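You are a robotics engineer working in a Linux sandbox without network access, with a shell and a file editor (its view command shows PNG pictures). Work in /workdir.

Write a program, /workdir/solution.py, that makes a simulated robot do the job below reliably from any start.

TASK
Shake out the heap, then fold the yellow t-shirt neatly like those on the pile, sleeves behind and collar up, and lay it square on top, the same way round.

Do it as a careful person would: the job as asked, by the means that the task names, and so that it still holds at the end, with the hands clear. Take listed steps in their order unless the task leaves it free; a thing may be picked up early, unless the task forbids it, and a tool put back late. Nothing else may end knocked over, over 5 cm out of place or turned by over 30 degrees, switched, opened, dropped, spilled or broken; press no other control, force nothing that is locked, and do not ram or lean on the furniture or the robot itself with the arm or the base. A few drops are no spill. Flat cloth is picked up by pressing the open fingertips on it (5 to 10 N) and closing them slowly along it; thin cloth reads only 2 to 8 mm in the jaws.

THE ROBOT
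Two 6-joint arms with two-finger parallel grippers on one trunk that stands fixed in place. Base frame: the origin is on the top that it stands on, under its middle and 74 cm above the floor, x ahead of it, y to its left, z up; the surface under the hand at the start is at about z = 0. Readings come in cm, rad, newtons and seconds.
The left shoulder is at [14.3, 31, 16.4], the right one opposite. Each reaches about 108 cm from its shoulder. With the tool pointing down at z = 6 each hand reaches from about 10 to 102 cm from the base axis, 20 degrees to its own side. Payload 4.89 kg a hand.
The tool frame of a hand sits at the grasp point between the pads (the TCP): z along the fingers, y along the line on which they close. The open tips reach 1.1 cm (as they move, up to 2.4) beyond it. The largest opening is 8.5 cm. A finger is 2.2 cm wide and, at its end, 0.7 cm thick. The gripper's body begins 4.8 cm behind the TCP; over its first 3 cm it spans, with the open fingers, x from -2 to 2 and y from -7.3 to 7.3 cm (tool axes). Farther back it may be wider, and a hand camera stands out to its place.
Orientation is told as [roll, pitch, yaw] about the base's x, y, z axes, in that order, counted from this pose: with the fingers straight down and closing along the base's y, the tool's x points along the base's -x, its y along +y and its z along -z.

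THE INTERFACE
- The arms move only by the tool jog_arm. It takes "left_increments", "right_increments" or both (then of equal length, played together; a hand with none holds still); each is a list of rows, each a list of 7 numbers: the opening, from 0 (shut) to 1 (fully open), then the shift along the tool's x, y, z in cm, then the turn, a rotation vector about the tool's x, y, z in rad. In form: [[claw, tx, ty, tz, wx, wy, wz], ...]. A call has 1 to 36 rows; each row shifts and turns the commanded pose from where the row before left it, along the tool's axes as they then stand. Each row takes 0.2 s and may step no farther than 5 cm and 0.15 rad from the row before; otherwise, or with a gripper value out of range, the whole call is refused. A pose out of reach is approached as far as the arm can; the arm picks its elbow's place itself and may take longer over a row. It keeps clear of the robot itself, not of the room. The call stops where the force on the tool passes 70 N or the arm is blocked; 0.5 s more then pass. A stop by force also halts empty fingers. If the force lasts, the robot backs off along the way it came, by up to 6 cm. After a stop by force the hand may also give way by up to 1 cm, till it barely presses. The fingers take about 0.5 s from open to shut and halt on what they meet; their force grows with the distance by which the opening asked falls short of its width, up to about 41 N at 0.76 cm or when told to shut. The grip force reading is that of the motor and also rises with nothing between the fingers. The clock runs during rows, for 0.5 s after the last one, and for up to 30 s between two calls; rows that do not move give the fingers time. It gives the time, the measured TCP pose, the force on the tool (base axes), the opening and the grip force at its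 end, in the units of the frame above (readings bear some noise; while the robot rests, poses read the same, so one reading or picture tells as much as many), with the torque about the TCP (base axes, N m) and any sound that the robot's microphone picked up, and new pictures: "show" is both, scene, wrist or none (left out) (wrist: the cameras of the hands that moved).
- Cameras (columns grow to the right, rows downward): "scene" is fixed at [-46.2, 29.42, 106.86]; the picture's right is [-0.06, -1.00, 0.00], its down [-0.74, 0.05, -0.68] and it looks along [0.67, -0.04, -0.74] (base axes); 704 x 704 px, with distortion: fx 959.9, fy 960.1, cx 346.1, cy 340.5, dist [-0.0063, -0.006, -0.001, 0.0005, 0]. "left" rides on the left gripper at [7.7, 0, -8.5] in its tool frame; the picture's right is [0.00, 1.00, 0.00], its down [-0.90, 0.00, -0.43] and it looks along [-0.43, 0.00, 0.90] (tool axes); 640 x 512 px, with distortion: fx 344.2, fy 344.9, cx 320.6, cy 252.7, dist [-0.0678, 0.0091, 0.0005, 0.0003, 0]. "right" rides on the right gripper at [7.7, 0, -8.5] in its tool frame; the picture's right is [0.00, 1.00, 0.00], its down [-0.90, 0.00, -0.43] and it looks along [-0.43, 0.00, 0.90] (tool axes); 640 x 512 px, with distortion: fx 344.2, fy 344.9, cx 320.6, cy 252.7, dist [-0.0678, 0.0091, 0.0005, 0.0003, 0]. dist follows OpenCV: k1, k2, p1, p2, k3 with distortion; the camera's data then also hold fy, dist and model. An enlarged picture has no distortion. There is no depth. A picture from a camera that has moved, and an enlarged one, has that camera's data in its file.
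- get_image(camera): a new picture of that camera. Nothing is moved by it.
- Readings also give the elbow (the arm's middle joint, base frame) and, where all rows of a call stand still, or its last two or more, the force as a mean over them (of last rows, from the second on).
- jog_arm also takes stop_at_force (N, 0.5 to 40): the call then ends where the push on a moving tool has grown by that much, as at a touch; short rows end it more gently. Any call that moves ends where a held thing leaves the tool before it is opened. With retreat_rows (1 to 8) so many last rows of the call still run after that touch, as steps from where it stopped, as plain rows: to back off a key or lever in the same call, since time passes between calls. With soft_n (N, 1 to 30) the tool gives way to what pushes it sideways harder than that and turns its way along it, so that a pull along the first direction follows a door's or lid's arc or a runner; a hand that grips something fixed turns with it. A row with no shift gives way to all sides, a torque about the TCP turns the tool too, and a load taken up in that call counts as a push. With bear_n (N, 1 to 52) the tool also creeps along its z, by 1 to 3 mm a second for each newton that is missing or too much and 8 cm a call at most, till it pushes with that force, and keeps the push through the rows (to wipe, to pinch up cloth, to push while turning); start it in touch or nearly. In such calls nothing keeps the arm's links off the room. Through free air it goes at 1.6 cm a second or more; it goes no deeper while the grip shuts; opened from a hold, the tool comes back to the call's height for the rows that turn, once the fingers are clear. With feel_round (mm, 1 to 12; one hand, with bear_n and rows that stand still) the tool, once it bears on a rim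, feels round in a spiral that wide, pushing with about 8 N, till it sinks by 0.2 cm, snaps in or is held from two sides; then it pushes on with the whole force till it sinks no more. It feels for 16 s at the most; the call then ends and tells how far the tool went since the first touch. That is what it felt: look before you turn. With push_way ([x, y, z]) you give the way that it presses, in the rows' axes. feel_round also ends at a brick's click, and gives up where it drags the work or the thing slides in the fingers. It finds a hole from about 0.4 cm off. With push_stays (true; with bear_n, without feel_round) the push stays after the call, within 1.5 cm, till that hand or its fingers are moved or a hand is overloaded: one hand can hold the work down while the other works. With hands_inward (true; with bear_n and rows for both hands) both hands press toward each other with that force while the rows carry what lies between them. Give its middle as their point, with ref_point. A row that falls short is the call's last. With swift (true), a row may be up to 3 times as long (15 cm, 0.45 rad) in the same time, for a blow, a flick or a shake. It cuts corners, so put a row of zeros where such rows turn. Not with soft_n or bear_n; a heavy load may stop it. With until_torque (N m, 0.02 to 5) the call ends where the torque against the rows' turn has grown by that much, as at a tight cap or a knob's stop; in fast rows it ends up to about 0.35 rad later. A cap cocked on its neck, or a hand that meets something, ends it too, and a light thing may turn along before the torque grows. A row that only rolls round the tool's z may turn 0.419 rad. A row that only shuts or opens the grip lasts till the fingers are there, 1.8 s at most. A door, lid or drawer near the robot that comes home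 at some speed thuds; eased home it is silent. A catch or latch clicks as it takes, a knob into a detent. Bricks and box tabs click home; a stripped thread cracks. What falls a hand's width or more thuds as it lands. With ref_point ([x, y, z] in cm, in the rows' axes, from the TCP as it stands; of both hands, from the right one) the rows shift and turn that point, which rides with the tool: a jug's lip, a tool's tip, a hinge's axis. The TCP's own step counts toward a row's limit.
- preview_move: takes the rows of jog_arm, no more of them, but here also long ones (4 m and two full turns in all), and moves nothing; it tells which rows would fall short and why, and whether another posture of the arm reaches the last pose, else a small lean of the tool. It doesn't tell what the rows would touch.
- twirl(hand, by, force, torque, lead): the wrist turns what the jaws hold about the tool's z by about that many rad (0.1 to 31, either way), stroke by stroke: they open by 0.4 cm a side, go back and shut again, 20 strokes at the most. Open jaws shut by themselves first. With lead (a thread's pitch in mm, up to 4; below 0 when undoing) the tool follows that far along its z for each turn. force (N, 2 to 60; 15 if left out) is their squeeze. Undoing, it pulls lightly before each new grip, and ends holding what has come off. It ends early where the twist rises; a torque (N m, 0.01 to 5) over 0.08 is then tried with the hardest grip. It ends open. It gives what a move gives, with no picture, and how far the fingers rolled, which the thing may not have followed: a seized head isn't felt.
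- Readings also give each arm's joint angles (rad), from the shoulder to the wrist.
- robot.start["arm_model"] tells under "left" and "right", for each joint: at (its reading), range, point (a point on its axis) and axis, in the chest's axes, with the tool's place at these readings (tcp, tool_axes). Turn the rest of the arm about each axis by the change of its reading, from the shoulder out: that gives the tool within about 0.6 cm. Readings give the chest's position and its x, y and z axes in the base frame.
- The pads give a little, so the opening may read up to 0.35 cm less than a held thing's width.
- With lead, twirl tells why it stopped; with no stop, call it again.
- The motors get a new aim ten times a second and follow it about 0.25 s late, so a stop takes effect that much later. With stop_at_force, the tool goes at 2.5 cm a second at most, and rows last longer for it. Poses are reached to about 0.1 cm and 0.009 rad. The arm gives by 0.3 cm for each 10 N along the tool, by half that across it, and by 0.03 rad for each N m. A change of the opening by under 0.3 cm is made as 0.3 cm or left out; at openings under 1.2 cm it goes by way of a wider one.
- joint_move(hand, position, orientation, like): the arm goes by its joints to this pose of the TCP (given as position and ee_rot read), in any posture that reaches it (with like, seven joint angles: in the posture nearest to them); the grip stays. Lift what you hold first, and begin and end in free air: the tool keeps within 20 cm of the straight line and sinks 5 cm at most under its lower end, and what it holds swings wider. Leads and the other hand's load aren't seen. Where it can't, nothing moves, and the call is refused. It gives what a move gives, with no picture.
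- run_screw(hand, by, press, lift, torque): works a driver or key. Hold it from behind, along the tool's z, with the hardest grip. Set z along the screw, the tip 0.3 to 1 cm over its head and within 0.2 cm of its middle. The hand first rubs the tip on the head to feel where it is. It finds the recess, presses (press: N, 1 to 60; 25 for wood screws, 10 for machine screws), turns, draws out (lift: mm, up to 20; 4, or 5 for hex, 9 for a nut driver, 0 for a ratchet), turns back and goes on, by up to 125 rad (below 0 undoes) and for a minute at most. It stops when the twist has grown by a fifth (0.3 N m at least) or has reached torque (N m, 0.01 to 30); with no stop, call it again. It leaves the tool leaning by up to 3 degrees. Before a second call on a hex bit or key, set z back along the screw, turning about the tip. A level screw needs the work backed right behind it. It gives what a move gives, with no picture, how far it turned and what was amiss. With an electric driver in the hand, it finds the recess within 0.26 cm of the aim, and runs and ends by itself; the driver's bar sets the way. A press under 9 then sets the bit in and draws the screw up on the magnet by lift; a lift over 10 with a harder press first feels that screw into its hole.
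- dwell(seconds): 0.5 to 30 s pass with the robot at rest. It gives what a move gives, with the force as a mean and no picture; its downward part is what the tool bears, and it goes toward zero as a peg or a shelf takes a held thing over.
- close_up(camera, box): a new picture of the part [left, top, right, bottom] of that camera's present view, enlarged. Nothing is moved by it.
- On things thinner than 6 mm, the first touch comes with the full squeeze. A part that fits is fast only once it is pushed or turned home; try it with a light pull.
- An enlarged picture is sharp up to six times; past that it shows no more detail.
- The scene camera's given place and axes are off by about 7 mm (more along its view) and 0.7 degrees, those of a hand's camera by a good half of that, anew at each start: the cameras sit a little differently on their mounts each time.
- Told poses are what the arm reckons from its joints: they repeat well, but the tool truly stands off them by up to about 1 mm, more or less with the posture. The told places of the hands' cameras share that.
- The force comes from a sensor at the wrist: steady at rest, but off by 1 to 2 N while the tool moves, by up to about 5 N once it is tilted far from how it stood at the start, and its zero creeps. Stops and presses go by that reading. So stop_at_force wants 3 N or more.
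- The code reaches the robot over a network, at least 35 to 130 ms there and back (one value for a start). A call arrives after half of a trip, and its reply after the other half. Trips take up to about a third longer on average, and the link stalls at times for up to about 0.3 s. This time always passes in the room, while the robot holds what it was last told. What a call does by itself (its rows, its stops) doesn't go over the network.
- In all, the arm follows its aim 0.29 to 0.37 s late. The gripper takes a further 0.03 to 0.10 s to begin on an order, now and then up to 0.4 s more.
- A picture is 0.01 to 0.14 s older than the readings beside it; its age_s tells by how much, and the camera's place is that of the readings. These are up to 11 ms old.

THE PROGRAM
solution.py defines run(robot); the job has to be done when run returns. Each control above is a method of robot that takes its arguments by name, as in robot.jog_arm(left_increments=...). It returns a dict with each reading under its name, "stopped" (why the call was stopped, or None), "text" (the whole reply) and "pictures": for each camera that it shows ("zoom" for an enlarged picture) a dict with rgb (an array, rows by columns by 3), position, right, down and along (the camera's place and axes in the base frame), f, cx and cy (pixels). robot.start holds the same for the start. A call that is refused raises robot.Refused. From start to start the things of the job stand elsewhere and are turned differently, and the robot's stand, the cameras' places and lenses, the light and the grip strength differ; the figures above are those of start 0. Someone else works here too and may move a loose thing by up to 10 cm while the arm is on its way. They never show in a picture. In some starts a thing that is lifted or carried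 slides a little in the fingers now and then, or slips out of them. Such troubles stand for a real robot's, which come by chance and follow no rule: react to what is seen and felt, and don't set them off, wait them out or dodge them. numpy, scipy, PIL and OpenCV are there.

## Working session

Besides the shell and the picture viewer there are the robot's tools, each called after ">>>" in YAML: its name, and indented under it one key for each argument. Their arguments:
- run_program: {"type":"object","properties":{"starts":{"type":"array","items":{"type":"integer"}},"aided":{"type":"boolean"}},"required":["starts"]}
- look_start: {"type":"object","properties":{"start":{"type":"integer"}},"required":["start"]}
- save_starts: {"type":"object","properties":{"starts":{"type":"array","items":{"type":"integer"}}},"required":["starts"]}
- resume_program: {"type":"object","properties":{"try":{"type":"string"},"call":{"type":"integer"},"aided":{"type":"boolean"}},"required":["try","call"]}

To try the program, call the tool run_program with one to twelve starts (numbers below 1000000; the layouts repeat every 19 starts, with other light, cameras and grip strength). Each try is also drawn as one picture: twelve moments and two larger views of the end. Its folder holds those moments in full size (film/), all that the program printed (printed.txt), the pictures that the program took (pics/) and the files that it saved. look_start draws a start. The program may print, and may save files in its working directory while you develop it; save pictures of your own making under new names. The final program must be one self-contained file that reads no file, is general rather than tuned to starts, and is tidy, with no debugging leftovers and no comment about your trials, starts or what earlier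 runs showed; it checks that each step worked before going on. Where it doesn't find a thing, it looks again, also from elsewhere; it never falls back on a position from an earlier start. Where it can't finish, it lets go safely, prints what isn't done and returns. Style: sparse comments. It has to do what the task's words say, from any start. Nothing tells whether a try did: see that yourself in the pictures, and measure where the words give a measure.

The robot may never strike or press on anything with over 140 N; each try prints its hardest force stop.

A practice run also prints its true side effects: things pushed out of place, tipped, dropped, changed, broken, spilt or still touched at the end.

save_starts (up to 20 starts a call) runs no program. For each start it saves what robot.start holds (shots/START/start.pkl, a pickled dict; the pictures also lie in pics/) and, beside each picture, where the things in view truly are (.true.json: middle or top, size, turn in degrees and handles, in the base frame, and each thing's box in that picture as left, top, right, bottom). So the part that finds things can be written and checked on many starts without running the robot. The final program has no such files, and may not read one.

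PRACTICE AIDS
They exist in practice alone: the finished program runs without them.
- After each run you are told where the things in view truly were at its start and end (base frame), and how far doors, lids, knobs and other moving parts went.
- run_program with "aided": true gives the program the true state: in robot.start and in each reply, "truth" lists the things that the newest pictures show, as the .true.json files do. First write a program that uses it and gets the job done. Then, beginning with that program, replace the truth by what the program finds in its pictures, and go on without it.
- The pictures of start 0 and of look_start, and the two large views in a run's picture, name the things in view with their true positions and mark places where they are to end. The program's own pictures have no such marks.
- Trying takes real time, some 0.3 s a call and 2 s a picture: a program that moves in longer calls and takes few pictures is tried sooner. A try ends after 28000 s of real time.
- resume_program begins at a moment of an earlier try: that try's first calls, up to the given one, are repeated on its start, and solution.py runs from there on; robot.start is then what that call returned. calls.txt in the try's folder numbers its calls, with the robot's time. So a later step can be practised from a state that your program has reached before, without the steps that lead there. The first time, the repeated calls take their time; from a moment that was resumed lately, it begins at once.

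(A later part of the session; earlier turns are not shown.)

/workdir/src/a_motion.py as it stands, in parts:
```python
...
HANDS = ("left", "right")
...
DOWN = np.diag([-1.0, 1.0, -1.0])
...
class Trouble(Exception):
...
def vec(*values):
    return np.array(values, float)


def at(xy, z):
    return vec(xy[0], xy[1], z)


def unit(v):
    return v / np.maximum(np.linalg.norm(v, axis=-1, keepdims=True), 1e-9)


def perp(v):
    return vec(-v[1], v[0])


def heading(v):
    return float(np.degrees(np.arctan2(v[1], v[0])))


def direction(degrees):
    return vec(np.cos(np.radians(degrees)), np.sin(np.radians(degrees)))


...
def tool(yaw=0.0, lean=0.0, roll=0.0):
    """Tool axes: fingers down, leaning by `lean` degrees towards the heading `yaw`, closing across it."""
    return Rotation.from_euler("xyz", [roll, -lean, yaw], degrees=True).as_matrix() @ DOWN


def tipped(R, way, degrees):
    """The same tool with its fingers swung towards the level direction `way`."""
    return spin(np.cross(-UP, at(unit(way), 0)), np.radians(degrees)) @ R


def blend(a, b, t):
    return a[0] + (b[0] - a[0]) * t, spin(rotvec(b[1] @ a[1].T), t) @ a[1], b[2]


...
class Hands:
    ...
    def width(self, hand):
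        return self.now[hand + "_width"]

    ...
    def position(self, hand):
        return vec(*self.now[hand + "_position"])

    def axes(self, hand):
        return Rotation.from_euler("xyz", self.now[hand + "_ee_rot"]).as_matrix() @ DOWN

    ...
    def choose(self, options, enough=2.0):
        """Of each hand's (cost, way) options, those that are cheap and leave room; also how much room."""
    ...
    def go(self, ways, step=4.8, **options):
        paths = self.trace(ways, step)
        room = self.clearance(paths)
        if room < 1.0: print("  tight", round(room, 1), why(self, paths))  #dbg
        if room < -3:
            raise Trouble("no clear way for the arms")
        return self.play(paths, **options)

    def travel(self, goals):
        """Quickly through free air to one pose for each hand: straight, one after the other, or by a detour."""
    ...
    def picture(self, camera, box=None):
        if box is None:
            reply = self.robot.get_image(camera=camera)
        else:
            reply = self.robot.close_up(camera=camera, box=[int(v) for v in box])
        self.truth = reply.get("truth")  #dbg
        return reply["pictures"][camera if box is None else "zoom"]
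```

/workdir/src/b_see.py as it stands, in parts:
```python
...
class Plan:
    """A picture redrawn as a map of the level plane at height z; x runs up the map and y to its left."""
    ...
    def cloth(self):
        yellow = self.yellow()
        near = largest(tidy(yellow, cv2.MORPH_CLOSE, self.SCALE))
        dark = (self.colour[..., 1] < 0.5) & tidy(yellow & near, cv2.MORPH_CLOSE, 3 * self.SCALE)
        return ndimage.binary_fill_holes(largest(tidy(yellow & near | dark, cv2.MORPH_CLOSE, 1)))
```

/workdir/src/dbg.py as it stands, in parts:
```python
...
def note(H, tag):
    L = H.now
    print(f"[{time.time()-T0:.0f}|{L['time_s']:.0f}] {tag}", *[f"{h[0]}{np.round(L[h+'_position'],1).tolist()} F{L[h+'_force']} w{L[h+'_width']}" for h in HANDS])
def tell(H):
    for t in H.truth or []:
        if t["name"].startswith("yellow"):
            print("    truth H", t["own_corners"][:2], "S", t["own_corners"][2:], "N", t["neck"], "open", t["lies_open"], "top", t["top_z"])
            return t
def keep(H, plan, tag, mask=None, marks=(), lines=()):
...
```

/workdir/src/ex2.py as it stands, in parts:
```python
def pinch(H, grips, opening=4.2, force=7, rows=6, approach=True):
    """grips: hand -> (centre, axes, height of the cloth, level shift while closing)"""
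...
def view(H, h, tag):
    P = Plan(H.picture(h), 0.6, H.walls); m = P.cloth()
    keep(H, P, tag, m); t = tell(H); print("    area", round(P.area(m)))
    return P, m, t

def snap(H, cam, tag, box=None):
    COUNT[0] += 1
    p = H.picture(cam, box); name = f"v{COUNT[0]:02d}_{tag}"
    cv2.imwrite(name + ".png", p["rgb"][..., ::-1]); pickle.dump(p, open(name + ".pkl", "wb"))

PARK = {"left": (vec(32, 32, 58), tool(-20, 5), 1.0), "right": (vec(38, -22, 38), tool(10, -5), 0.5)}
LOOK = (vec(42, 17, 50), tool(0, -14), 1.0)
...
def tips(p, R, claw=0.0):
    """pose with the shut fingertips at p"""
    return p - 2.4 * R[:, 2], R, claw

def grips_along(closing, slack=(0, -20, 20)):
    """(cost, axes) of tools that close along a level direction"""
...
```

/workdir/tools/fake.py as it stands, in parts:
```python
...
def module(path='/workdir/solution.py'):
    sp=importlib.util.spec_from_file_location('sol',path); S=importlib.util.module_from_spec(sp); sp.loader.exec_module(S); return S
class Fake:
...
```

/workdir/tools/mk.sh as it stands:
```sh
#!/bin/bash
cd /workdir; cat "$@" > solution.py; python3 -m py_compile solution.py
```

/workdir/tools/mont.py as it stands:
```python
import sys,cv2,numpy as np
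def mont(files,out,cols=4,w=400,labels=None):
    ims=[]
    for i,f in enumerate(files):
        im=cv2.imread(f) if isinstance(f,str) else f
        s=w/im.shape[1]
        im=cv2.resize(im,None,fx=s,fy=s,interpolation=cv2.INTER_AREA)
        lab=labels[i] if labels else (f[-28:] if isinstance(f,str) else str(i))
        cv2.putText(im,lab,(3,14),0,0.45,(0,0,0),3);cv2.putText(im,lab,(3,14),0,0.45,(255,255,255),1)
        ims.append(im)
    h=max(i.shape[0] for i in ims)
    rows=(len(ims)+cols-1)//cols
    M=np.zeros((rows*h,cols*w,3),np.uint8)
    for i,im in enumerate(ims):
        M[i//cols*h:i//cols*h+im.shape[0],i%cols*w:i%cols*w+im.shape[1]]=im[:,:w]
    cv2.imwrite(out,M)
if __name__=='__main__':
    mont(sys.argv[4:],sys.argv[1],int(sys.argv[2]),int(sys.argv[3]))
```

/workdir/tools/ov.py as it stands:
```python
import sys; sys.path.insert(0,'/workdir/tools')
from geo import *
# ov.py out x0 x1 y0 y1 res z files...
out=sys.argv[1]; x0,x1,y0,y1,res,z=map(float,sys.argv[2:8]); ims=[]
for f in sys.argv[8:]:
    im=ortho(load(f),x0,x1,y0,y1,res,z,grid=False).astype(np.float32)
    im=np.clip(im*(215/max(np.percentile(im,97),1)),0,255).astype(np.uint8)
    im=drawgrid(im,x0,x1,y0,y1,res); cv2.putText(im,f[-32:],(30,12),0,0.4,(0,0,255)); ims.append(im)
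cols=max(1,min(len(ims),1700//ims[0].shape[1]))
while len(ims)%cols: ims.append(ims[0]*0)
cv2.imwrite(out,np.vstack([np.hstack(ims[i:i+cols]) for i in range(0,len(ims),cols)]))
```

View /workdir/view/m.png

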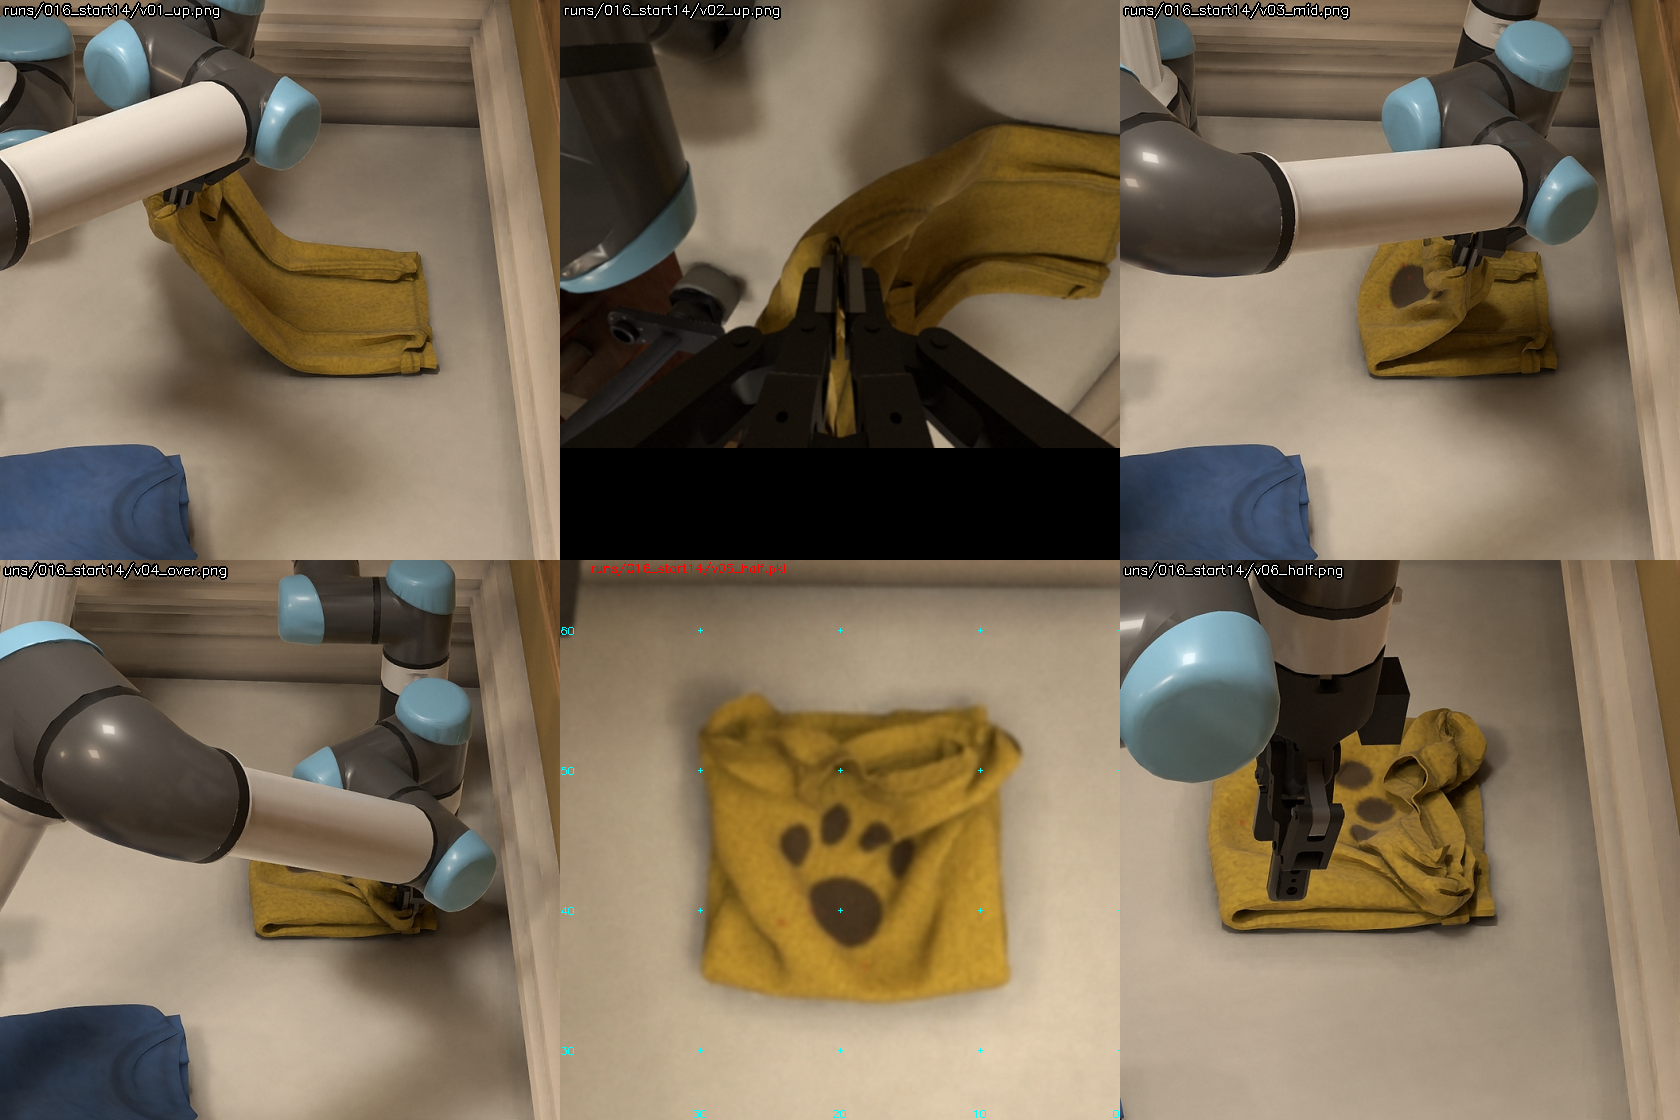

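```bash
cd /workdir; cat > src/e15.py <<'E'

ZOOM = (200, 290, 520, 530)
SIDE = dict(zip(HANDS, (1, -1)))
def euler(R): return Rotation.from_matrix(R @ DOWN).as_euler("xyz", degrees=True).round(0)

def grab(H, grips, opening=4.2, force=9):
    """grips: hand -> (centre, axes, height, shift)"""
    for k in range(3):
        pinch(H, grips, opening + 0.4 * k, force)
        grips = {h: (g[0] + 0.5 * unit(g[3]), g[1], g[2], 0.6 * g[3]) for h, g in grips.items() if H.width(h) < 0.15}
        if not grips: return
        H.go({h: [(H.position(h) - 2 * H.axes(h)[:, 2], None, 0.5)] for h in grips})
    raise Trouble("miss")

def fold_side(H, O, down, s, tip, corner, b0=9.0):
    out = s * perp(down)
    near, far = ("left", "right") if s > 0 else ("right", "left")
    options, grips = {}, {}
    for h, edge in ((near, tip), (far, corner - 2.5 * down)):
        g = edge - 1.0 * out; m = g - 2.1 * out
        r = (m - O) @ out - b0; axis = m - r * out
        if h == near:
            arc = [(r * np.cos(f), 0.8 + 0.7 * r * np.sin(f)) for f in np.radians([30, 60, 90, 120, 150])] + [(-r, 2.2), (-r, 2.0 + (s > 0))]
        else:
            arc = [(r * np.cos(f), 1.2 + 0.85 * r * np.sin(f)) for f in np.radians([30, 60, 90, 120, 150])] + [(-r - 0.8, 2.2), (-r, 1.5)]
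        rolls = [-5, 0, 8, 16, 24, 32, 35]
        def way(R, k):
            Q = tipped(R, out, k * 35); z = arc[-1][1]
            return [(at(g, 2) - 12 * R[:, 2], R, 0.5), tips(at(g, 0.3), R, 0.5)] + [tips(at(axis + b * out, z), tipped(R, out, k * roll)) for (b, z), roll in zip(arc, rolls)] + \
                   [tips(at(axis - r * out, z), Q, 0.3), tips(at(axis - (r + 3) * out, z + 0.3), Q, 0.3), tips(at(axis - (r + 4) * out, z + 8), Q, 0.3)]
        options[h] = [(c + (1 - k) * (1 if h == near else 3), way(R, k)) for c, R in grips_along(out, (0, -20, 20)) for k in (1, 0.5, 0)]
        grips[h] = g
    ways, room = H.choose(options)
    for h in HANDS: print("   ", h, [euler(ways[h][i][1]) for i in (0, -1)])
    H.travel({h: ways[h][0] for h in HANDS})
    grab(H, {h: (grips[h], ways[h][0][1], 0.7, -2.1 * out) for h in HANDS}, force=8)
    H.go({h: ways[h][2:9] for h in HANDS}, step=3.5); note(H, "folded")
    H.go({h: ways[h][9:10] + [(None,)] + ways[h][10:] for h in HANDS}, step=3)
    if not H.travel({"left": LOOK, "right": PARK["right"]}):
        H.go({h: [(H.position(h) + vec(-4, 0, 8),)] for h in HANDS}); H.travel({"left": LOOK, "right": PARK["right"]})
    return view(H, "left", "side")

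def half(H, P, m, down):
    side = perp(down); options = {}; grips = {}
    pts = P.xy[m]; a, b = pts @ down, pts @ side
    a1 = np.percentile(a, 99.3); lo, hi = np.percentile(b[a > a1 - 8], [1, 99]); a0 = a.min()
    print("strip", a0.round(1), a1.round(1), lo.round(1), hi.round(1))
    for h, s in SIDE.items():
        grips[h] = g = (a1 - 1.7) * down + ((hi if s > 0 else lo) - 1.2 * s) * side
        options[h] = [(c, [(at(g, 2) - 12 * R[:, 2], R, 0.5), tips(at(g, 0.3), R, 0.5)]) for dy in (0, 15, -15) for lean in (20, 27, 34) for roll in (0, 8, 14) for c, R in [(abs(dy) / 20 + lean / 30 + roll / 12, tipped(tool(heading(down) + dy, lean), -s * side, roll))]]
    ways, room = H.choose(options, 2)
    print([euler(ways[h][0][1]) for h in HANDS])
    H.travel({h: ways[h][0] for h in HANDS})
    grab(H, {h: (grips[h], ways[h][0][1], 1.6, -0.5 * s * side) for h, s in SIDE.items()}, force=10)
    for h, s in SIDE.items():
        R0 = H.axes(h); start = (H.position(h) + 2.4 * R0[:, 2])[:2]; end = start + (a0 + 7.5 - start @ down) * down; r = np.linalg.norm(end - start) / 2
        options[h] = []
        for dy in (0, 15, -15):
          for lean in (15, 0, -15, -30):
            for roll in (0, 10, 18):
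                R = tipped(tool(heading(down) + dy, lean), -s * side, roll)
                way = [tips(at(start + (end - start) * (1 - np.cos(f)) / 2, 1.5 + 3 * u + 0.6 * r * np.sin(f)), blend((0, R0, 0), (0, R, 0), u)[1]) for u in np.linspace(0, 1, 7)[1:] for f in [np.pi * u]]
                options[h].append((abs(dy) / 20 + (15 - lean) / 30 + roll / 30, way + [tips(at(end, 4.5), R, 0.3), tips(at(end, 10), R, 0.3), tips(at(end + 4 * down, 14), R, 0.3)]))
    ways, room = H.choose(options, 1.5)
    print([euler(ways[h][-1][1]) for h in HANDS])
    H.go({h: ways[h][:6] for h in HANDS}, step=3.5); note(H, "over")
    H.go({h: ways[h][6:7] + [(None,)] + ways[h][7:] for h in HANDS}, step=3)
    H.travel({"left": LOOK, "right": PARK["right"]})
    P, m, t = view(H, "left", "half")
    return P, m

def lift(H, P, m, down, half=7.2):
    P = Plan(P.picture, 2.0, H.walls); m = P.cloth()
    pts = P.xy[m]; a, b = pts @ down, pts @ perp(down)
    b0 = (np.percentile(b, 2) + np.percentile(b, 98)) / 2; a1 = np.percentile(a[abs(b - b0) < 8], 99.5)
    print("pack", a.min().round(1), a1.round(1), np.percentile(b, [1, 99]).round(1))
    g = {h: (a1 - 1.0) * down + (b0 + s * half) * perp(down) for h, s in SIDE.items()}
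    R0 = {h: tool(heading(down) - 90 * s, 12) for h, s in SIDE.items()}
    H.travel({h: (at(g[h], 2) - 11 * R0[h][:, 2], R0[h], 0.55) for h in HANDS})
    grab(H, {h: (g[h], R0[h], 2.8, -1.5 * down) for h in HANDS}, opening=4.6, force=9)
    H.go({h: [tips(at(g[h] - 3 * down, 10), R0[h]), tips(at(g[h] - 6 * down, 20), R0[h]), tips(at(g[h] - 3 * down, 30), R0[h])] for h in HANDS}, step=3.5); note(H, "lifted")
    snap(H, "scene", "lift", ZOOM); tell(H)

def place(H, centre, u, half=7.2):
    options = {}
    for h, s in SIDE.items():
        options[h] = []; p = centre + s * half * perp(u); R1 = tool(heading(u) - 90 * s, 12)
        for tw in (0, -20, 20):
            for lean, az in [(0, 0)] + [(l, z) for l in (18, 35, 50) for z in range(-180, 180, 20)]:
                R = tipped(tool(heading(u) - 90 * s + tw), direction(az), lean)
                way = [tips(at(p + k * u, z), blend((0, R1, 0), (0, R, 0), w)[1]) for k, z, w in ((18, 30, 0), (16, 26, 0.2), (8, 22, 0.5), (-1, 16, 0.85), (-7, 11.5, 1), (-11.5, 8.2, 1))]
                way += [tips(at(p - 11.5 * u, 8.2), R, 0.3), tips(at(p - 12.5 * u, 13), R, 0.3), tips(at(p - 10 * u, 20), R, 0.3)]
                options[h].append((abs(tw) / 25 + lean / 30, way))
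    ways, room = H.choose(options); print([euler(ways[h][-1][1]) for h in HANDS])
    Z = (140, 360, 480, 660)
    def leg(i, j, step=3):
        if not H.go({h: ways[h][i:j] for h in HANDS}, step=step): note(H, "halt")
    leg(0, 2, 3.5); snap(H, "scene", "front", Z); snap(H, "left", "front"); snap(H, "right", "front"); tell(H)
    leg(2, 4); snap(H, "scene", "drape", Z); snap(H, "left", "drape"); tell(H)
    leg(4, 6); note(H, "placed"); tell(H)
    leg(6, 7); leg(7, 9)
    H.go({h: [(H.position(h) + vec(8, 0, 16), None, 1.0)] for h in HANDS})
    snap(H, "scene", "end", (150, 470, 400, 670)); snap(H, "right", "end")
    P = Plan(H.picture("left"), 8, H.walls); keep(H, P, "end", P.cloth()); tell(H)

def run(robot):
    H = Hands(robot); H.walls = vec(64, 55.5)
    O = vec(13.8, 18.8); down = unit(vec(58.7, 19.1) - O)
    P, m, t = fold_side(H, O, down, -1, vec(24.2, -6.5), vec(58.8, 1.9))
    c = np.array(t["own_corners"])[:, :2]
    corner = c[:2][np.argmax(c[:2, 1])]; tip = c[2:][np.argmax(c[2:, 1])]
    O2 = np.array(t["neck"][:2]) + (0, 0.3); down = unit(corner - perp(down) * 16.9 - O2)
    P, m, t = fold_side(H, O2, down, 1, tip + (0.5, 0.6), corner)
    P, m = half(H, P, m, down)
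    lift(H, P, m, down)
    place(H, vec(17.4, -18.7), direction(9))
E
tools/mk.sh src/a_motion.py src/b_see.py src/dbg.py src/ex2.py src/e15.py
cat > /tmp/f.py <<'E'
import sys,os,pickle; sys.path.insert(0,'/workdir/tools')
from fake import *
S=module(); os.makedirs('/tmp/fk',exist_ok=True); os.chdir('/tmp/fk')
def draw(F): return [([(14,9.5),(14,28.5),(34 if F.st['time_s']>48 else 58.8,28.5),(34 if F.st['time_s']>48 else 58.8,9.5)],1,(160,120,25))]
F=Fake(S,14,draw); H=S.Hands(F); H.walls=S.vec(64,55.5); H.go({"left":[S.LOOK],"right":[S.PARK['right']]})
F.close_up=lambda camera,box: dict(pictures=dict(zoom=F.start['pictures']['scene']))
S.tell=lambda H: dict(own_corners=[[58.5,35.8,0],[59,15,0],[23.6,42.4,0],[23,20,0]],neck=[15.4,18.5,0])
F.start=dict(F.st); S.run(F)
if len(sys.argv)>1:
    for st in F.log[-int(sys.argv[1]):]: print(round(st['time_s'],1),np.round(st['left_position']),np.round(st['right_position']),np.round(st['right_joint angles'],2))
E
python3 /tmp/f.py
```

```text
    choose: room 1.1 cost 4.1
    left [array([  0., -15., -20.]), array([-36., -24.,  -7.])]
    right [array([  0., -15., 160.]), array([  0., -15., 160.])]
[1|9] pinched in 3.0 l[55.7, 5.2, 3.3] F[0.0, 0.0, 0.0] w0.3 r[24.8, -3.6, 3.3] F[0.0, 0.0, 0.0] w0.3
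[1|12] folded l[55.6, 16.7, 3.3] F[0.0, 0.0, 0.0] w0.3 r[24.6, 22.9, 4.3] F[0.0, 0.0, 0.0] w0.3
    area 861
    choose: room 1.0 cost 1.2
    left [array([ 0., 15.,  0.]), array([36., 12.,  9.])]
    right [array([  0., -15.,   0.]), array([ 36., -12.,  -9.])]
[2|23] pinched in 3.0 l[24.6, 39.9, 3.3] F[0.0, 0.0, 0.0] w0.3 r[55.4, 32.7, 3.3] F[0.0, 0.0, 0.0] w0.3
  tight 0.6 (0.6, 'left', 'own', 'cam', 0)
[2|26] folded l[24.8, 14.4, 4.9] F[0.0, 0.0, 0.0] w0.3 r[55.4, 21.8, 3.4] F[0.0, 0.0, 0.0] w0.3
    area 861
strip 13.9 58.7 9.5 28.2
    choose: room 2.3 cost 3.0
[array([-16., -26.,   7.]), array([ -0., -27.,   0.])]
[2|37] pinched in 3.0 l[55.9, 27.1, 4.7] F[0.0, 0.0, 0.0] w0.3 r[55.9, 11.4, 4.2] F[0.0, 0.0, 0.0] w0.3
    choose: room 2.0 cost 1.3
[array([-0., 15.,  0.]), array([ 10., -15.,  -3.])]
[2|41] over l[21.9, 26.5, 6.8] F[0.0, 0.0, 0.0] w0.3 r[20.7, 10.9, 6.8] F[0.0, 0.0, 0.0] w0.3
    area 861
pack 14.4 58.2 [ 9.8 28. ]
  tight travel -0.9 (-0.9, 'right', 'wall', 'palm', 5)
  tight -3.2 (-3.2, 'right', 'rail', 'palm', 1)Traceback (most recent call last):
  File "/tmp/f.py", line 8, in <module>
    F.start=dict(F.st); S.run(F)
                        ~~~~~^^^
  File "/workdir/solution.py", line 611, in run
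    lift(H, P, m, down)
    ~~~~^^^^^^^^^^^^^^^
  File "/workdir/solution.py", line 576, in lift
    grab(H, {h: (g[h], R0[h], 2.8, -1.5 * down) for h in HANDS}, opening=4.6, force=9)
    ~~~~^^^^^^^^^^^^^^^^^^^^^^^^^^^^^^^^^^^^^^^^^^^^^^^^^^^^^^^^^^^^^^^^^^^^^^^^^^^^^^
  File "/workdir/solution.py", line 505, in grab
    pinch(H, grips, opening + 0.4 * k, force)
    ~~~~~^^^^^^^^^^^^^^^^^^^^^^^^^^^^^^^^^^^^
  File "/workdir/solution.py", line 456, in pinch
    H.go({h: [(at(g[0], g[2] + 0.2) - g[1][:, 2] * reach + UP * (1.1 * abs(g[1][2, 0]) + opening / 2 * abs(g[1][2, 1])), g[1], c)] for h, g in grips.items()}, step=3.5)
    ~~~~^^^^^^^^^^^^^^^^^^^^^^^^^^^^^^^^^^^^^^^^^^^^^^^^^^^^^^^^^^^^^^^^^^^^^^^^^^^^^^^^^^^^^^^^^^^^^^^^^^^^^^^^^^^^^^^^^^^^^^^^^^^^^^^^^^^^^^^^^^^^^^^^^^^^^^^^^^^^^^^^
  File "/workdir/solution.py", line 291, in go
    raise Trouble("no clear way for the arms")
sol.Trouble: no clear way for the arms
```

```bash
cd /workdir; sed -i 's/>48/>42/g' /tmp/f.py; python3 /tmp/f.py | tail -9
```

```text
[array([-0., 15.,  0.]), array([ 10., -15.,  -3.])]
[2|41] over l[21.9, 26.5, 6.8] F[0.0, 0.0, 0.0] w0.3 r[20.7, 10.9, 6.8] F[0.0, 0.0, 0.0] w0.3
    area 386
pack 14.4 34.0 [ 9.8 28.1]
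[3|50] pinched in 3.0 l[31.5, 26.7, 5.3] F[0.0, 0.0, 0.0] w0.3 r[31.5, 11.3, 5.3] F[0.0, 0.0, 0.0] w0.3
[3|53] lifted l[30.0, 26.7, 32.3] F[0.0, 0.0, 0.0] w0.3 r[30.0, 11.3, 32.3] F[0.0, 0.0, 0.0] w0.3
    choose: room 2.2 cost 2.8
[array([-49.,  -8., -77.]), array([-25.,  26.,  93.])]
[4|60] placed l[6.6, -12.8, 9.7] F[0.0, 0.0, 0.0] w0.3 r[6.1, -26.7, 10.2] F[0.0, 0.0, 0.0] w0.3
```

>>> resume_program:
  try: "010_start14"
  call: 56
  aided: true

```text
start 14: the program ran to its end; ended at 224 s after 41 calls; force stops 0; side effects: none; picture: runs/017_start14/film.png
truly, at the start (base frame, cm): yellow t-shirt middle [30.5, 26.7, 3.5], its own corners (two of the hem, then the upper outer ends) [[22.4, 27.7, 0.2], [30.2, 29.0, 0.1], [31.4, 16.7, 0.1], [24.9, 34.4, 0.3]], the middle of its top edge [39.3, 20.8, 0.2], 17% lying open; folded blue t-shirt middle [14.9, -19.7, 5.2], turned -96.0 degrees; folded red t-shirt middle [15.0, -20.8, 3.1], turned -95.0 degrees
truly, at the end (base frame, cm): yellow t-shirt middle [15.2, -19.8, 7.3], its own corners (two of the hem, then the upper outer ends) [[22.8, -10.8, 6.8], [26.5, -26.1, 7.1], [17.3, -15.9, 7.8], [21.9, -20.5, 6.8]], the middle of its top edge [28.0, -20.0, 6.4], 29% lying open; folded blue t-shirt middle [16.4, -17.8, 5.2], turned -87.0 degrees; folded red t-shirt middle [15.0, -20.8, 3.1], turned -95.0 degrees; folded grey t-shirt middle [15.6, -20.4, 1.0], turned -97.0 degrees
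24.7, -3.4, 2.8] F[1.2, -2.1, 8.6] w0.22
[84|154] folded l[55.6, 16.8, 2.9] F[-0.9, -0.2, 1.5] w0.33 r[24.6, 22.9, 4.1] F[0.4, -0.1, 0.5] w0.22
    truth H [[58.6, 35.8, 1.2], [58.7, 18.1, 2.5]] S [[23.9, 23.2, 1.1], [23.6, 42.4, 0.1]] N [15.2, 18.5, 0.2] open 0.63 top 4.0
    area 1108
    choose: room 1.0 cost 1.2
    left [array([ 0., 15.,  0.]), array([36., 12.,  9.])]
    right [array([ -0., -15.,   0.]), array([ 36., -12.,  -9.])]
[151|169] pinched in 5.2 l[24.6, 40.0, 2.7] F[-0.6, 3.3, 10.4] w0.3 r[56.0, 33.0, 2.7] F[-0.1, 1.2, 7.6] w0.33
  tight 0.5 (0.5, 'left', 'own', 'cam', 0)
[183|172] folded l[24.6, 14.4, 4.9] F[1.4, 1.2, 0.1] w0.3 r[55.4, 21.6, 2.9] F[-1.4, -0.3, 1.4] w0.3
    truth H [[57.7, 19.4, 2.3], [58.6, 15.7, 2.6]] S [[24.0, 23.0, 0.8], [23.6, 15.7, 2.2]] N [15.0, 18.3, 0.2] open 0.46 top 4.4
    area 781
strip 13.9 59.0 11.2 26.2
    choose: room 2.0 cost 4.9
[array([-16., -30.,  -7.]), array([ 16., -26.,  -7.])]
[287|190] pinched in 8.0 l[57.3, 24.7, 3.0] F[-1.2, -0.5, 9.1] w0.18 r[57.7, 13.3, 3.0] F[-2.7, -1.9, 9.6] w0.63
    choose: room 1.1 cost 2.7
[array([-21.,  28., -10.]), array([ 19., -14.,  -5.])]
[328|194] over l[22.5, 24.2, 6.3] F[0.1, 0.5, 0.8] w0.18 r[20.7, 13.0, 6.3] F[-0.6, -0.2, 0.2] w0.48
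    truth H [[19.2, 19.2, 5.6], [18.6, 16.7, 5.9]] S [[24.4, 22.9, 0.7], [23.4, 15.5, 1.1]] N [15.2, 18.3, 0.2] open 0.23 top 6.9
    area 380
pack 14.5 35.4 [10.4 28.9]
[398|207] pinched in 4.2 l[32.8, 27.0, 3.7] F[0.0, 0.3, 7.4] w0.41 r[33.0, 12.5, 3.6] F[1.1, -0.1, 9.1] w0.59
[441|209] lifted l[31.4, 27.4, 32.0] F[-0.2, 0.0, 0.1] w0.37 r[31.3, 12.0, 32.0] F[-0.4, -0.3, -0.7] w0.55
    truth H [[29.1, 24.1, 8.4], [28.8, 12.6, 8.4]] S [[32.1, 22.7, 16.7], [30.5, 16.2, 12.8]] N [32.9, 15.8, 6.3] open 0.09 top 31.2
    choose: room 2.2 cost 2.8
[array([-49.,  -8., -77.]), array([-25.,  26.,  93.])]
    truth H [[30.6, -11.5, 4.7], [32.0, -24.8, 4.8]] S [[33.5, -13.8, 12.7], [32.8, -19.4, 8.6]] N [35.5, -20.2, 2.8] open 0.09 top 27.8
    truth H [[29.6, -11.5, 4.4], [29.9, -24.6, 2.5]] S [[25.2, -15.5, 8.3], [28.7, -20.6, 6.6]] N [32.9, -20.1, 1.6] open 0.22 top 18.0
[600|219] placed l[6.6, -12.6, 9.8] F[1.5, 0.6, 1.7] w0.33 r[6.1, -26.8, 10.2] F[1.1, 0.8, 0.1] w0.55
    truth H [[29.6, -11.5, 4.4], [29.9, -24.6, 2.5]] S [[25.2, -15.5, 8.3], [28.7, -20.6, 6.6]] N [32.9, -20.1, 1.6] open 0.22 top 18.0
    truth H [[22.8, -10.8, 6.8], [26.5, -26.1, 7.1]] S [[17.3, -15.9, 7.8], [21.9, -20.5, 6.8]] N [28.0, -20.0, 6.4] open 0.29 top 9.9
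```

```bash
cd /workdir; ls runs/017_start14/*.png; R=runs/017_start14; python3 tools/mont.py view/a.png 5 336 $R/v04*.png $R/v05*.png $R/v06*.png $R/v07*.png $R/v08*.png;  python3 tools/ov.py view/b.png 8 62 -2 44 12 2 $R/v01*.pkl $R/v02*.pkl $R/v03*.pkl; python3 tools/ov.py view/c.png -4 40 -42 4 12 8 $R/v12*.pkl $R/v11*.pkl $R/v10*.pkl; cat > tools/stack.py <<'E'
import cv2,numpy as np,sys
ims=[cv2.imread(f) for f in sys.argv[2:]]; w=max(i.shape[1] for i in ims)
cv2.imwrite(sys.argv[1],np.vstack([np.pad(i,((0,0),(0,w-i.shape[1]),(0,0))) for i in ims]))
E
python3 tools/stack.py view/m.png view/b.png view/a.png view/c.png
```

```text
runs/017_start14/film.png
runs/017_start14/v01_side.png
runs/017_start14/v02_side.png
runs/017_start14/v03_half.png
runs/017_start14/v04_lift.png
runs/017_start14/v05_front.png
runs/017_start14/v06_front.png
runs/017_start14/v07_front.png
runs/017_start14/v08_drape.png
runs/017_start14/v09_drape.png
runs/017_start14/v10_end.png
runs/017_start14/v11_end.png
runs/017_start14/v12_end.png
```

View /workdir/view/m.png

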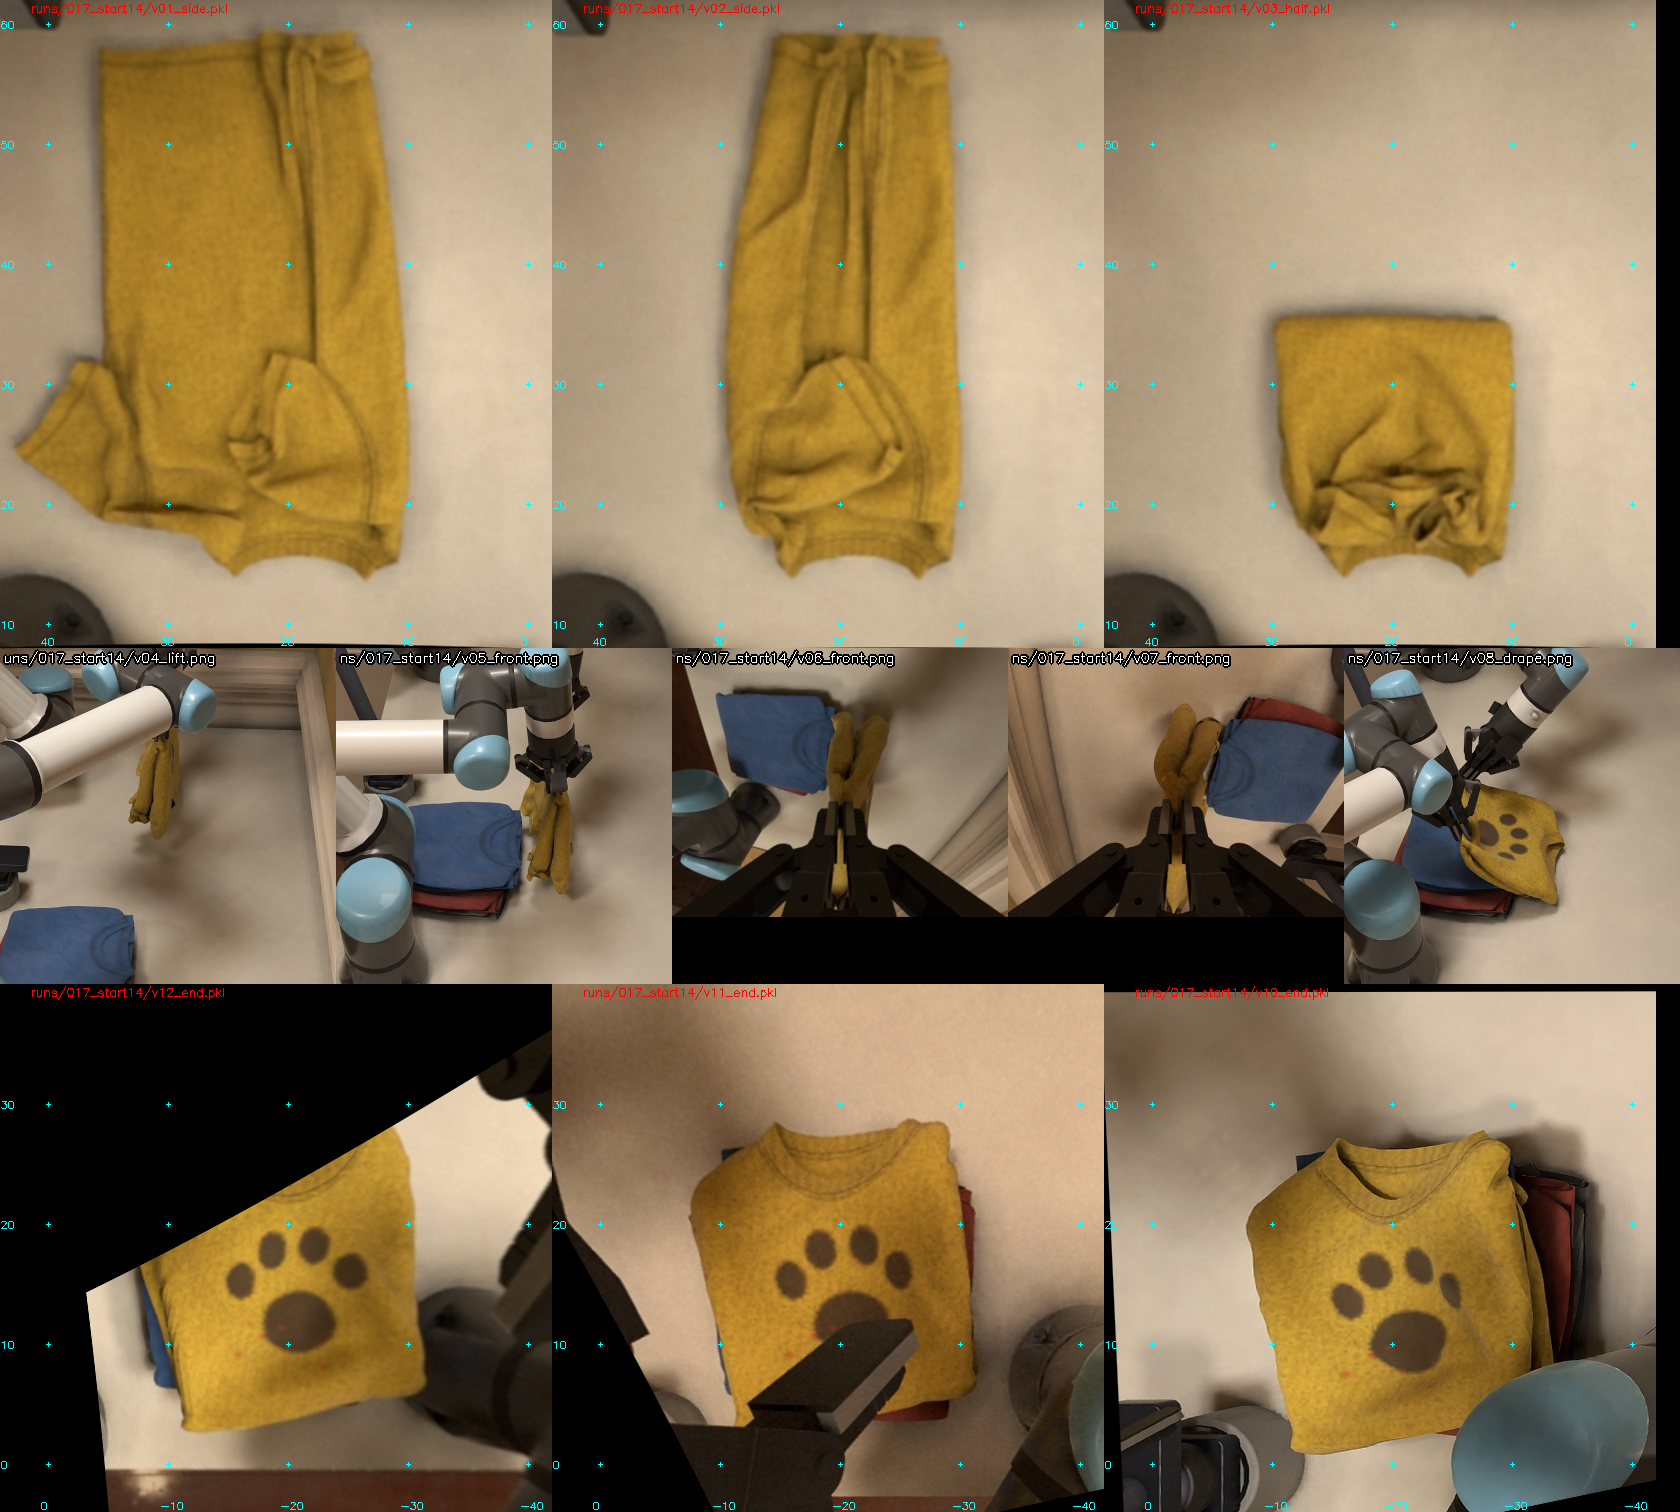

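```bash
cd /workdir; ls runs/006_start1; cat runs/006_start10/printed.txt | cut -c1-190; for s in 1 6 8 10 11 13 14 17; do ls runs/006_start$s/v*.png | tr '\n' ' ' | sed 's/runs.006_start[0-9]*.//g'; echo; tail -1 runs/006_start$s/printed.txt | cut -c1-150; done; F=""; for s in 1 6 8 10 11 13 14 17; do F="$F $(ls runs/006_start$s/v*.png | tail -1)"; done; python3 tools/mont.py view/m.png 3 560 $F
```

```text
calls.txt
film
film.png
pics
printed.txt
solution.py
v01_heap.pkl
v01_heap.png
v02_line.pkl
v02_line.png
v03_line.pkl
v03_line.png
v04_line.pkl
v04_line.png
v05_spread.pkl
v05_spread.png
    truth H [[22.8, 17.1, 0.2], [29.1, 21.9, 0.1]] S [[35.9, 11.6, 0.1], [21.9, 24.2, 0.3]] N [41.0, 18.9, 0.2] open 0.17 top 12.8
    area 273
[54|10] top l[32.0, 31.9, 58.0] F[0.0, -0.5, 0.1] w8.53 r[30.7, 19.7, 9.6] F[0.4, 0.2, 0.6] w0.48
[114|14] up l[32.0, 31.9, 58.0] F[0.1, -0.6, -0.3] w8.53 r[47.8, 3.0, 66.0] F[0.4, 0.7, -1.3] w0.44
[220|21] laid l[32.0, 31.9, 58.0] F[0.5, -0.8, 0.2] w8.53 r[51.4, -25.8, 3.7] F[-0.2, 3.3, 7.9] w0.44
    truth H [[52.9, -11.8, 0.2], [46.7, -14.1, 3.0]] S [[57.2, -0.9, 0.1], [49.9, -4.6, 0.1]] N [56.3, -0.6, 1.9] open 0.24 top 4.9
    area 422
   tip [40.7 -0.8] L 27.2 yaw -44
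[407|31] pinched l[42.5, -2.7, 2.7] F[1.1, 0.7, 6.6] w0.36 r[51.3, -25.8, 3.6] F[0.4, 2.5, 7.5] w0.44
[468|37] up l[48.0, 3.0, 66.0] F[-0.3, 0.0, 0.4] w0.36 r[35.0, -29.7, 44.8] F[0.4, 0.0, 0.4] w8.53
[520|43] laid l[51.2, 32.1, 3.6] F[0.2, -1.2, 0.7] w0.36 r[35.0, -29.8, 44.8] F[0.2, 0.7, 0.3] w8.53
    truth H [[54.7, 1.5, 0.3], [51.4, -18.2, 1.2]] S [[55.8, 8.3, 0.8], [49.3, 25.5, 0.1]] N [53.7, 21.2, 0.6] open 0.41 top 4.0
    area 693
   tip [ 51.2 -18. ] L 50.0 yaw 92
[711|58] pinched l[51.2, 32.1, 3.6] F[0.2, -0.9, 0.8] w0.36 r[51.1, -15.4, 2.6] F[-0.4, 0.4, 5.8] w0.36
[881|65] up l[32.2, 31.8, 58.0] F[0.4, -0.4, 0.0] w8.53 r[48.0, 3.1, 66.0] F[0.2, 1.2, -1.8] w0.32
[1024|72] laid l[32.2, 31.9, 58.0] F[0.1, 0.1, 0.2] w8.53 r[51.4, -25.9, 3.4] F[0.2, 0.8, 0.4] w0.32
    truth H [[54.7, -4.5, 0.3], [48.8, -26.6, 2.2]] S [[57.0, 0.2, 0.4], [49.5, 26.9, 0.4]] N [55.4, 15.4, 0.7] open 0.48 top 3.5
    area 827
   tip [48.5 26. ] L 52.1 yaw -60
[1361|87] pinched l[49.9, 23.7, 2.6] F[-0.2, 0.1, 7.2] w0.4 r[51.4, -25.9, 3.5] F[-0.2, 1.1, 0.6] w0.32
[1445|90] both up l[45.0, 33.4, 49.8] F[-0.4, -0.6, -0.4] w0.4 r[45.1, -17.5, 50.0] F[0.4, 0.9, -1.3] w0.32
[1470|91] stretch l[45.0, 34.1, 50.0] F[-0.3, -0.6, -0.3] w0.4 r[45.1, -18.0, 50.0] F[0.2, 0.9, -0.7] w0.32
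[1496|92] stretch l[45.0, 34.9, 50.0] F[0.1, -0.8, -0.6] w0.4 r[45.0, -18.8, 50.0] F[0.1, 2.2, -0.5] w0.32
[1520|94] stretch l[45.0, 35.6, 50.0] F[-0.3, -1.8, -0.1] w0.4 r[45.0, -19.6, 50.0] F[0.1, 2.6, -0.5] w0.32
    truth H [[44.8, 4.1, 27.6], [43.5, -21.4, 48.4]] S [[47.8, -2.2, 16.8], [44.2, 38.1, 47.4]] N [46.4, 23.6, 25.9] open 0.17 top 49.1
[1578|99] laid l[55.0, 38.5, 3.6] F[-0.5, -1.3, 0.5] w0.4 r[54.8, -14.7, 3.6] F[0.2, 1.3, -0.1] w0.32
    truth H [[41.2, 5.4, 0.6], [54.6, -17.3, 2.1]] S [[32.9, -1.3, 0.8], [54.8, 39.7, 1.5]] N [39.8, 25.3, 0.2] open 0.55 top 2.9
    area 936
v01_heap.png v02_line.png v03_line.png v04_line.png v05_spread.png 
    area 913
v01_heap.png v02_line.png v03_line.png v04_line.png v05_spread.png 
    area 843
v01_heap.png v02_line.png v03_line.png v04_line.png v05_spread.png 
    area 937
v01_heap.png v02_line.png v03_line.png v04_line.png v05_spread.png 
    area 936
v01_heap.png v02_line.png v03_line.png v04_line.png v05_spread.png 
    area 528
v01_heap.png v02_line.png v03_line.png v04_line.png v05_spread.png 
    area 266
v01_heap.png v02_line.png v03_line.png v04_line.png v05_spread.png 
    area 939
v01_heap.png v02_line.png v03_line.png v04_line.png v05_spread.png 
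    area 339
```

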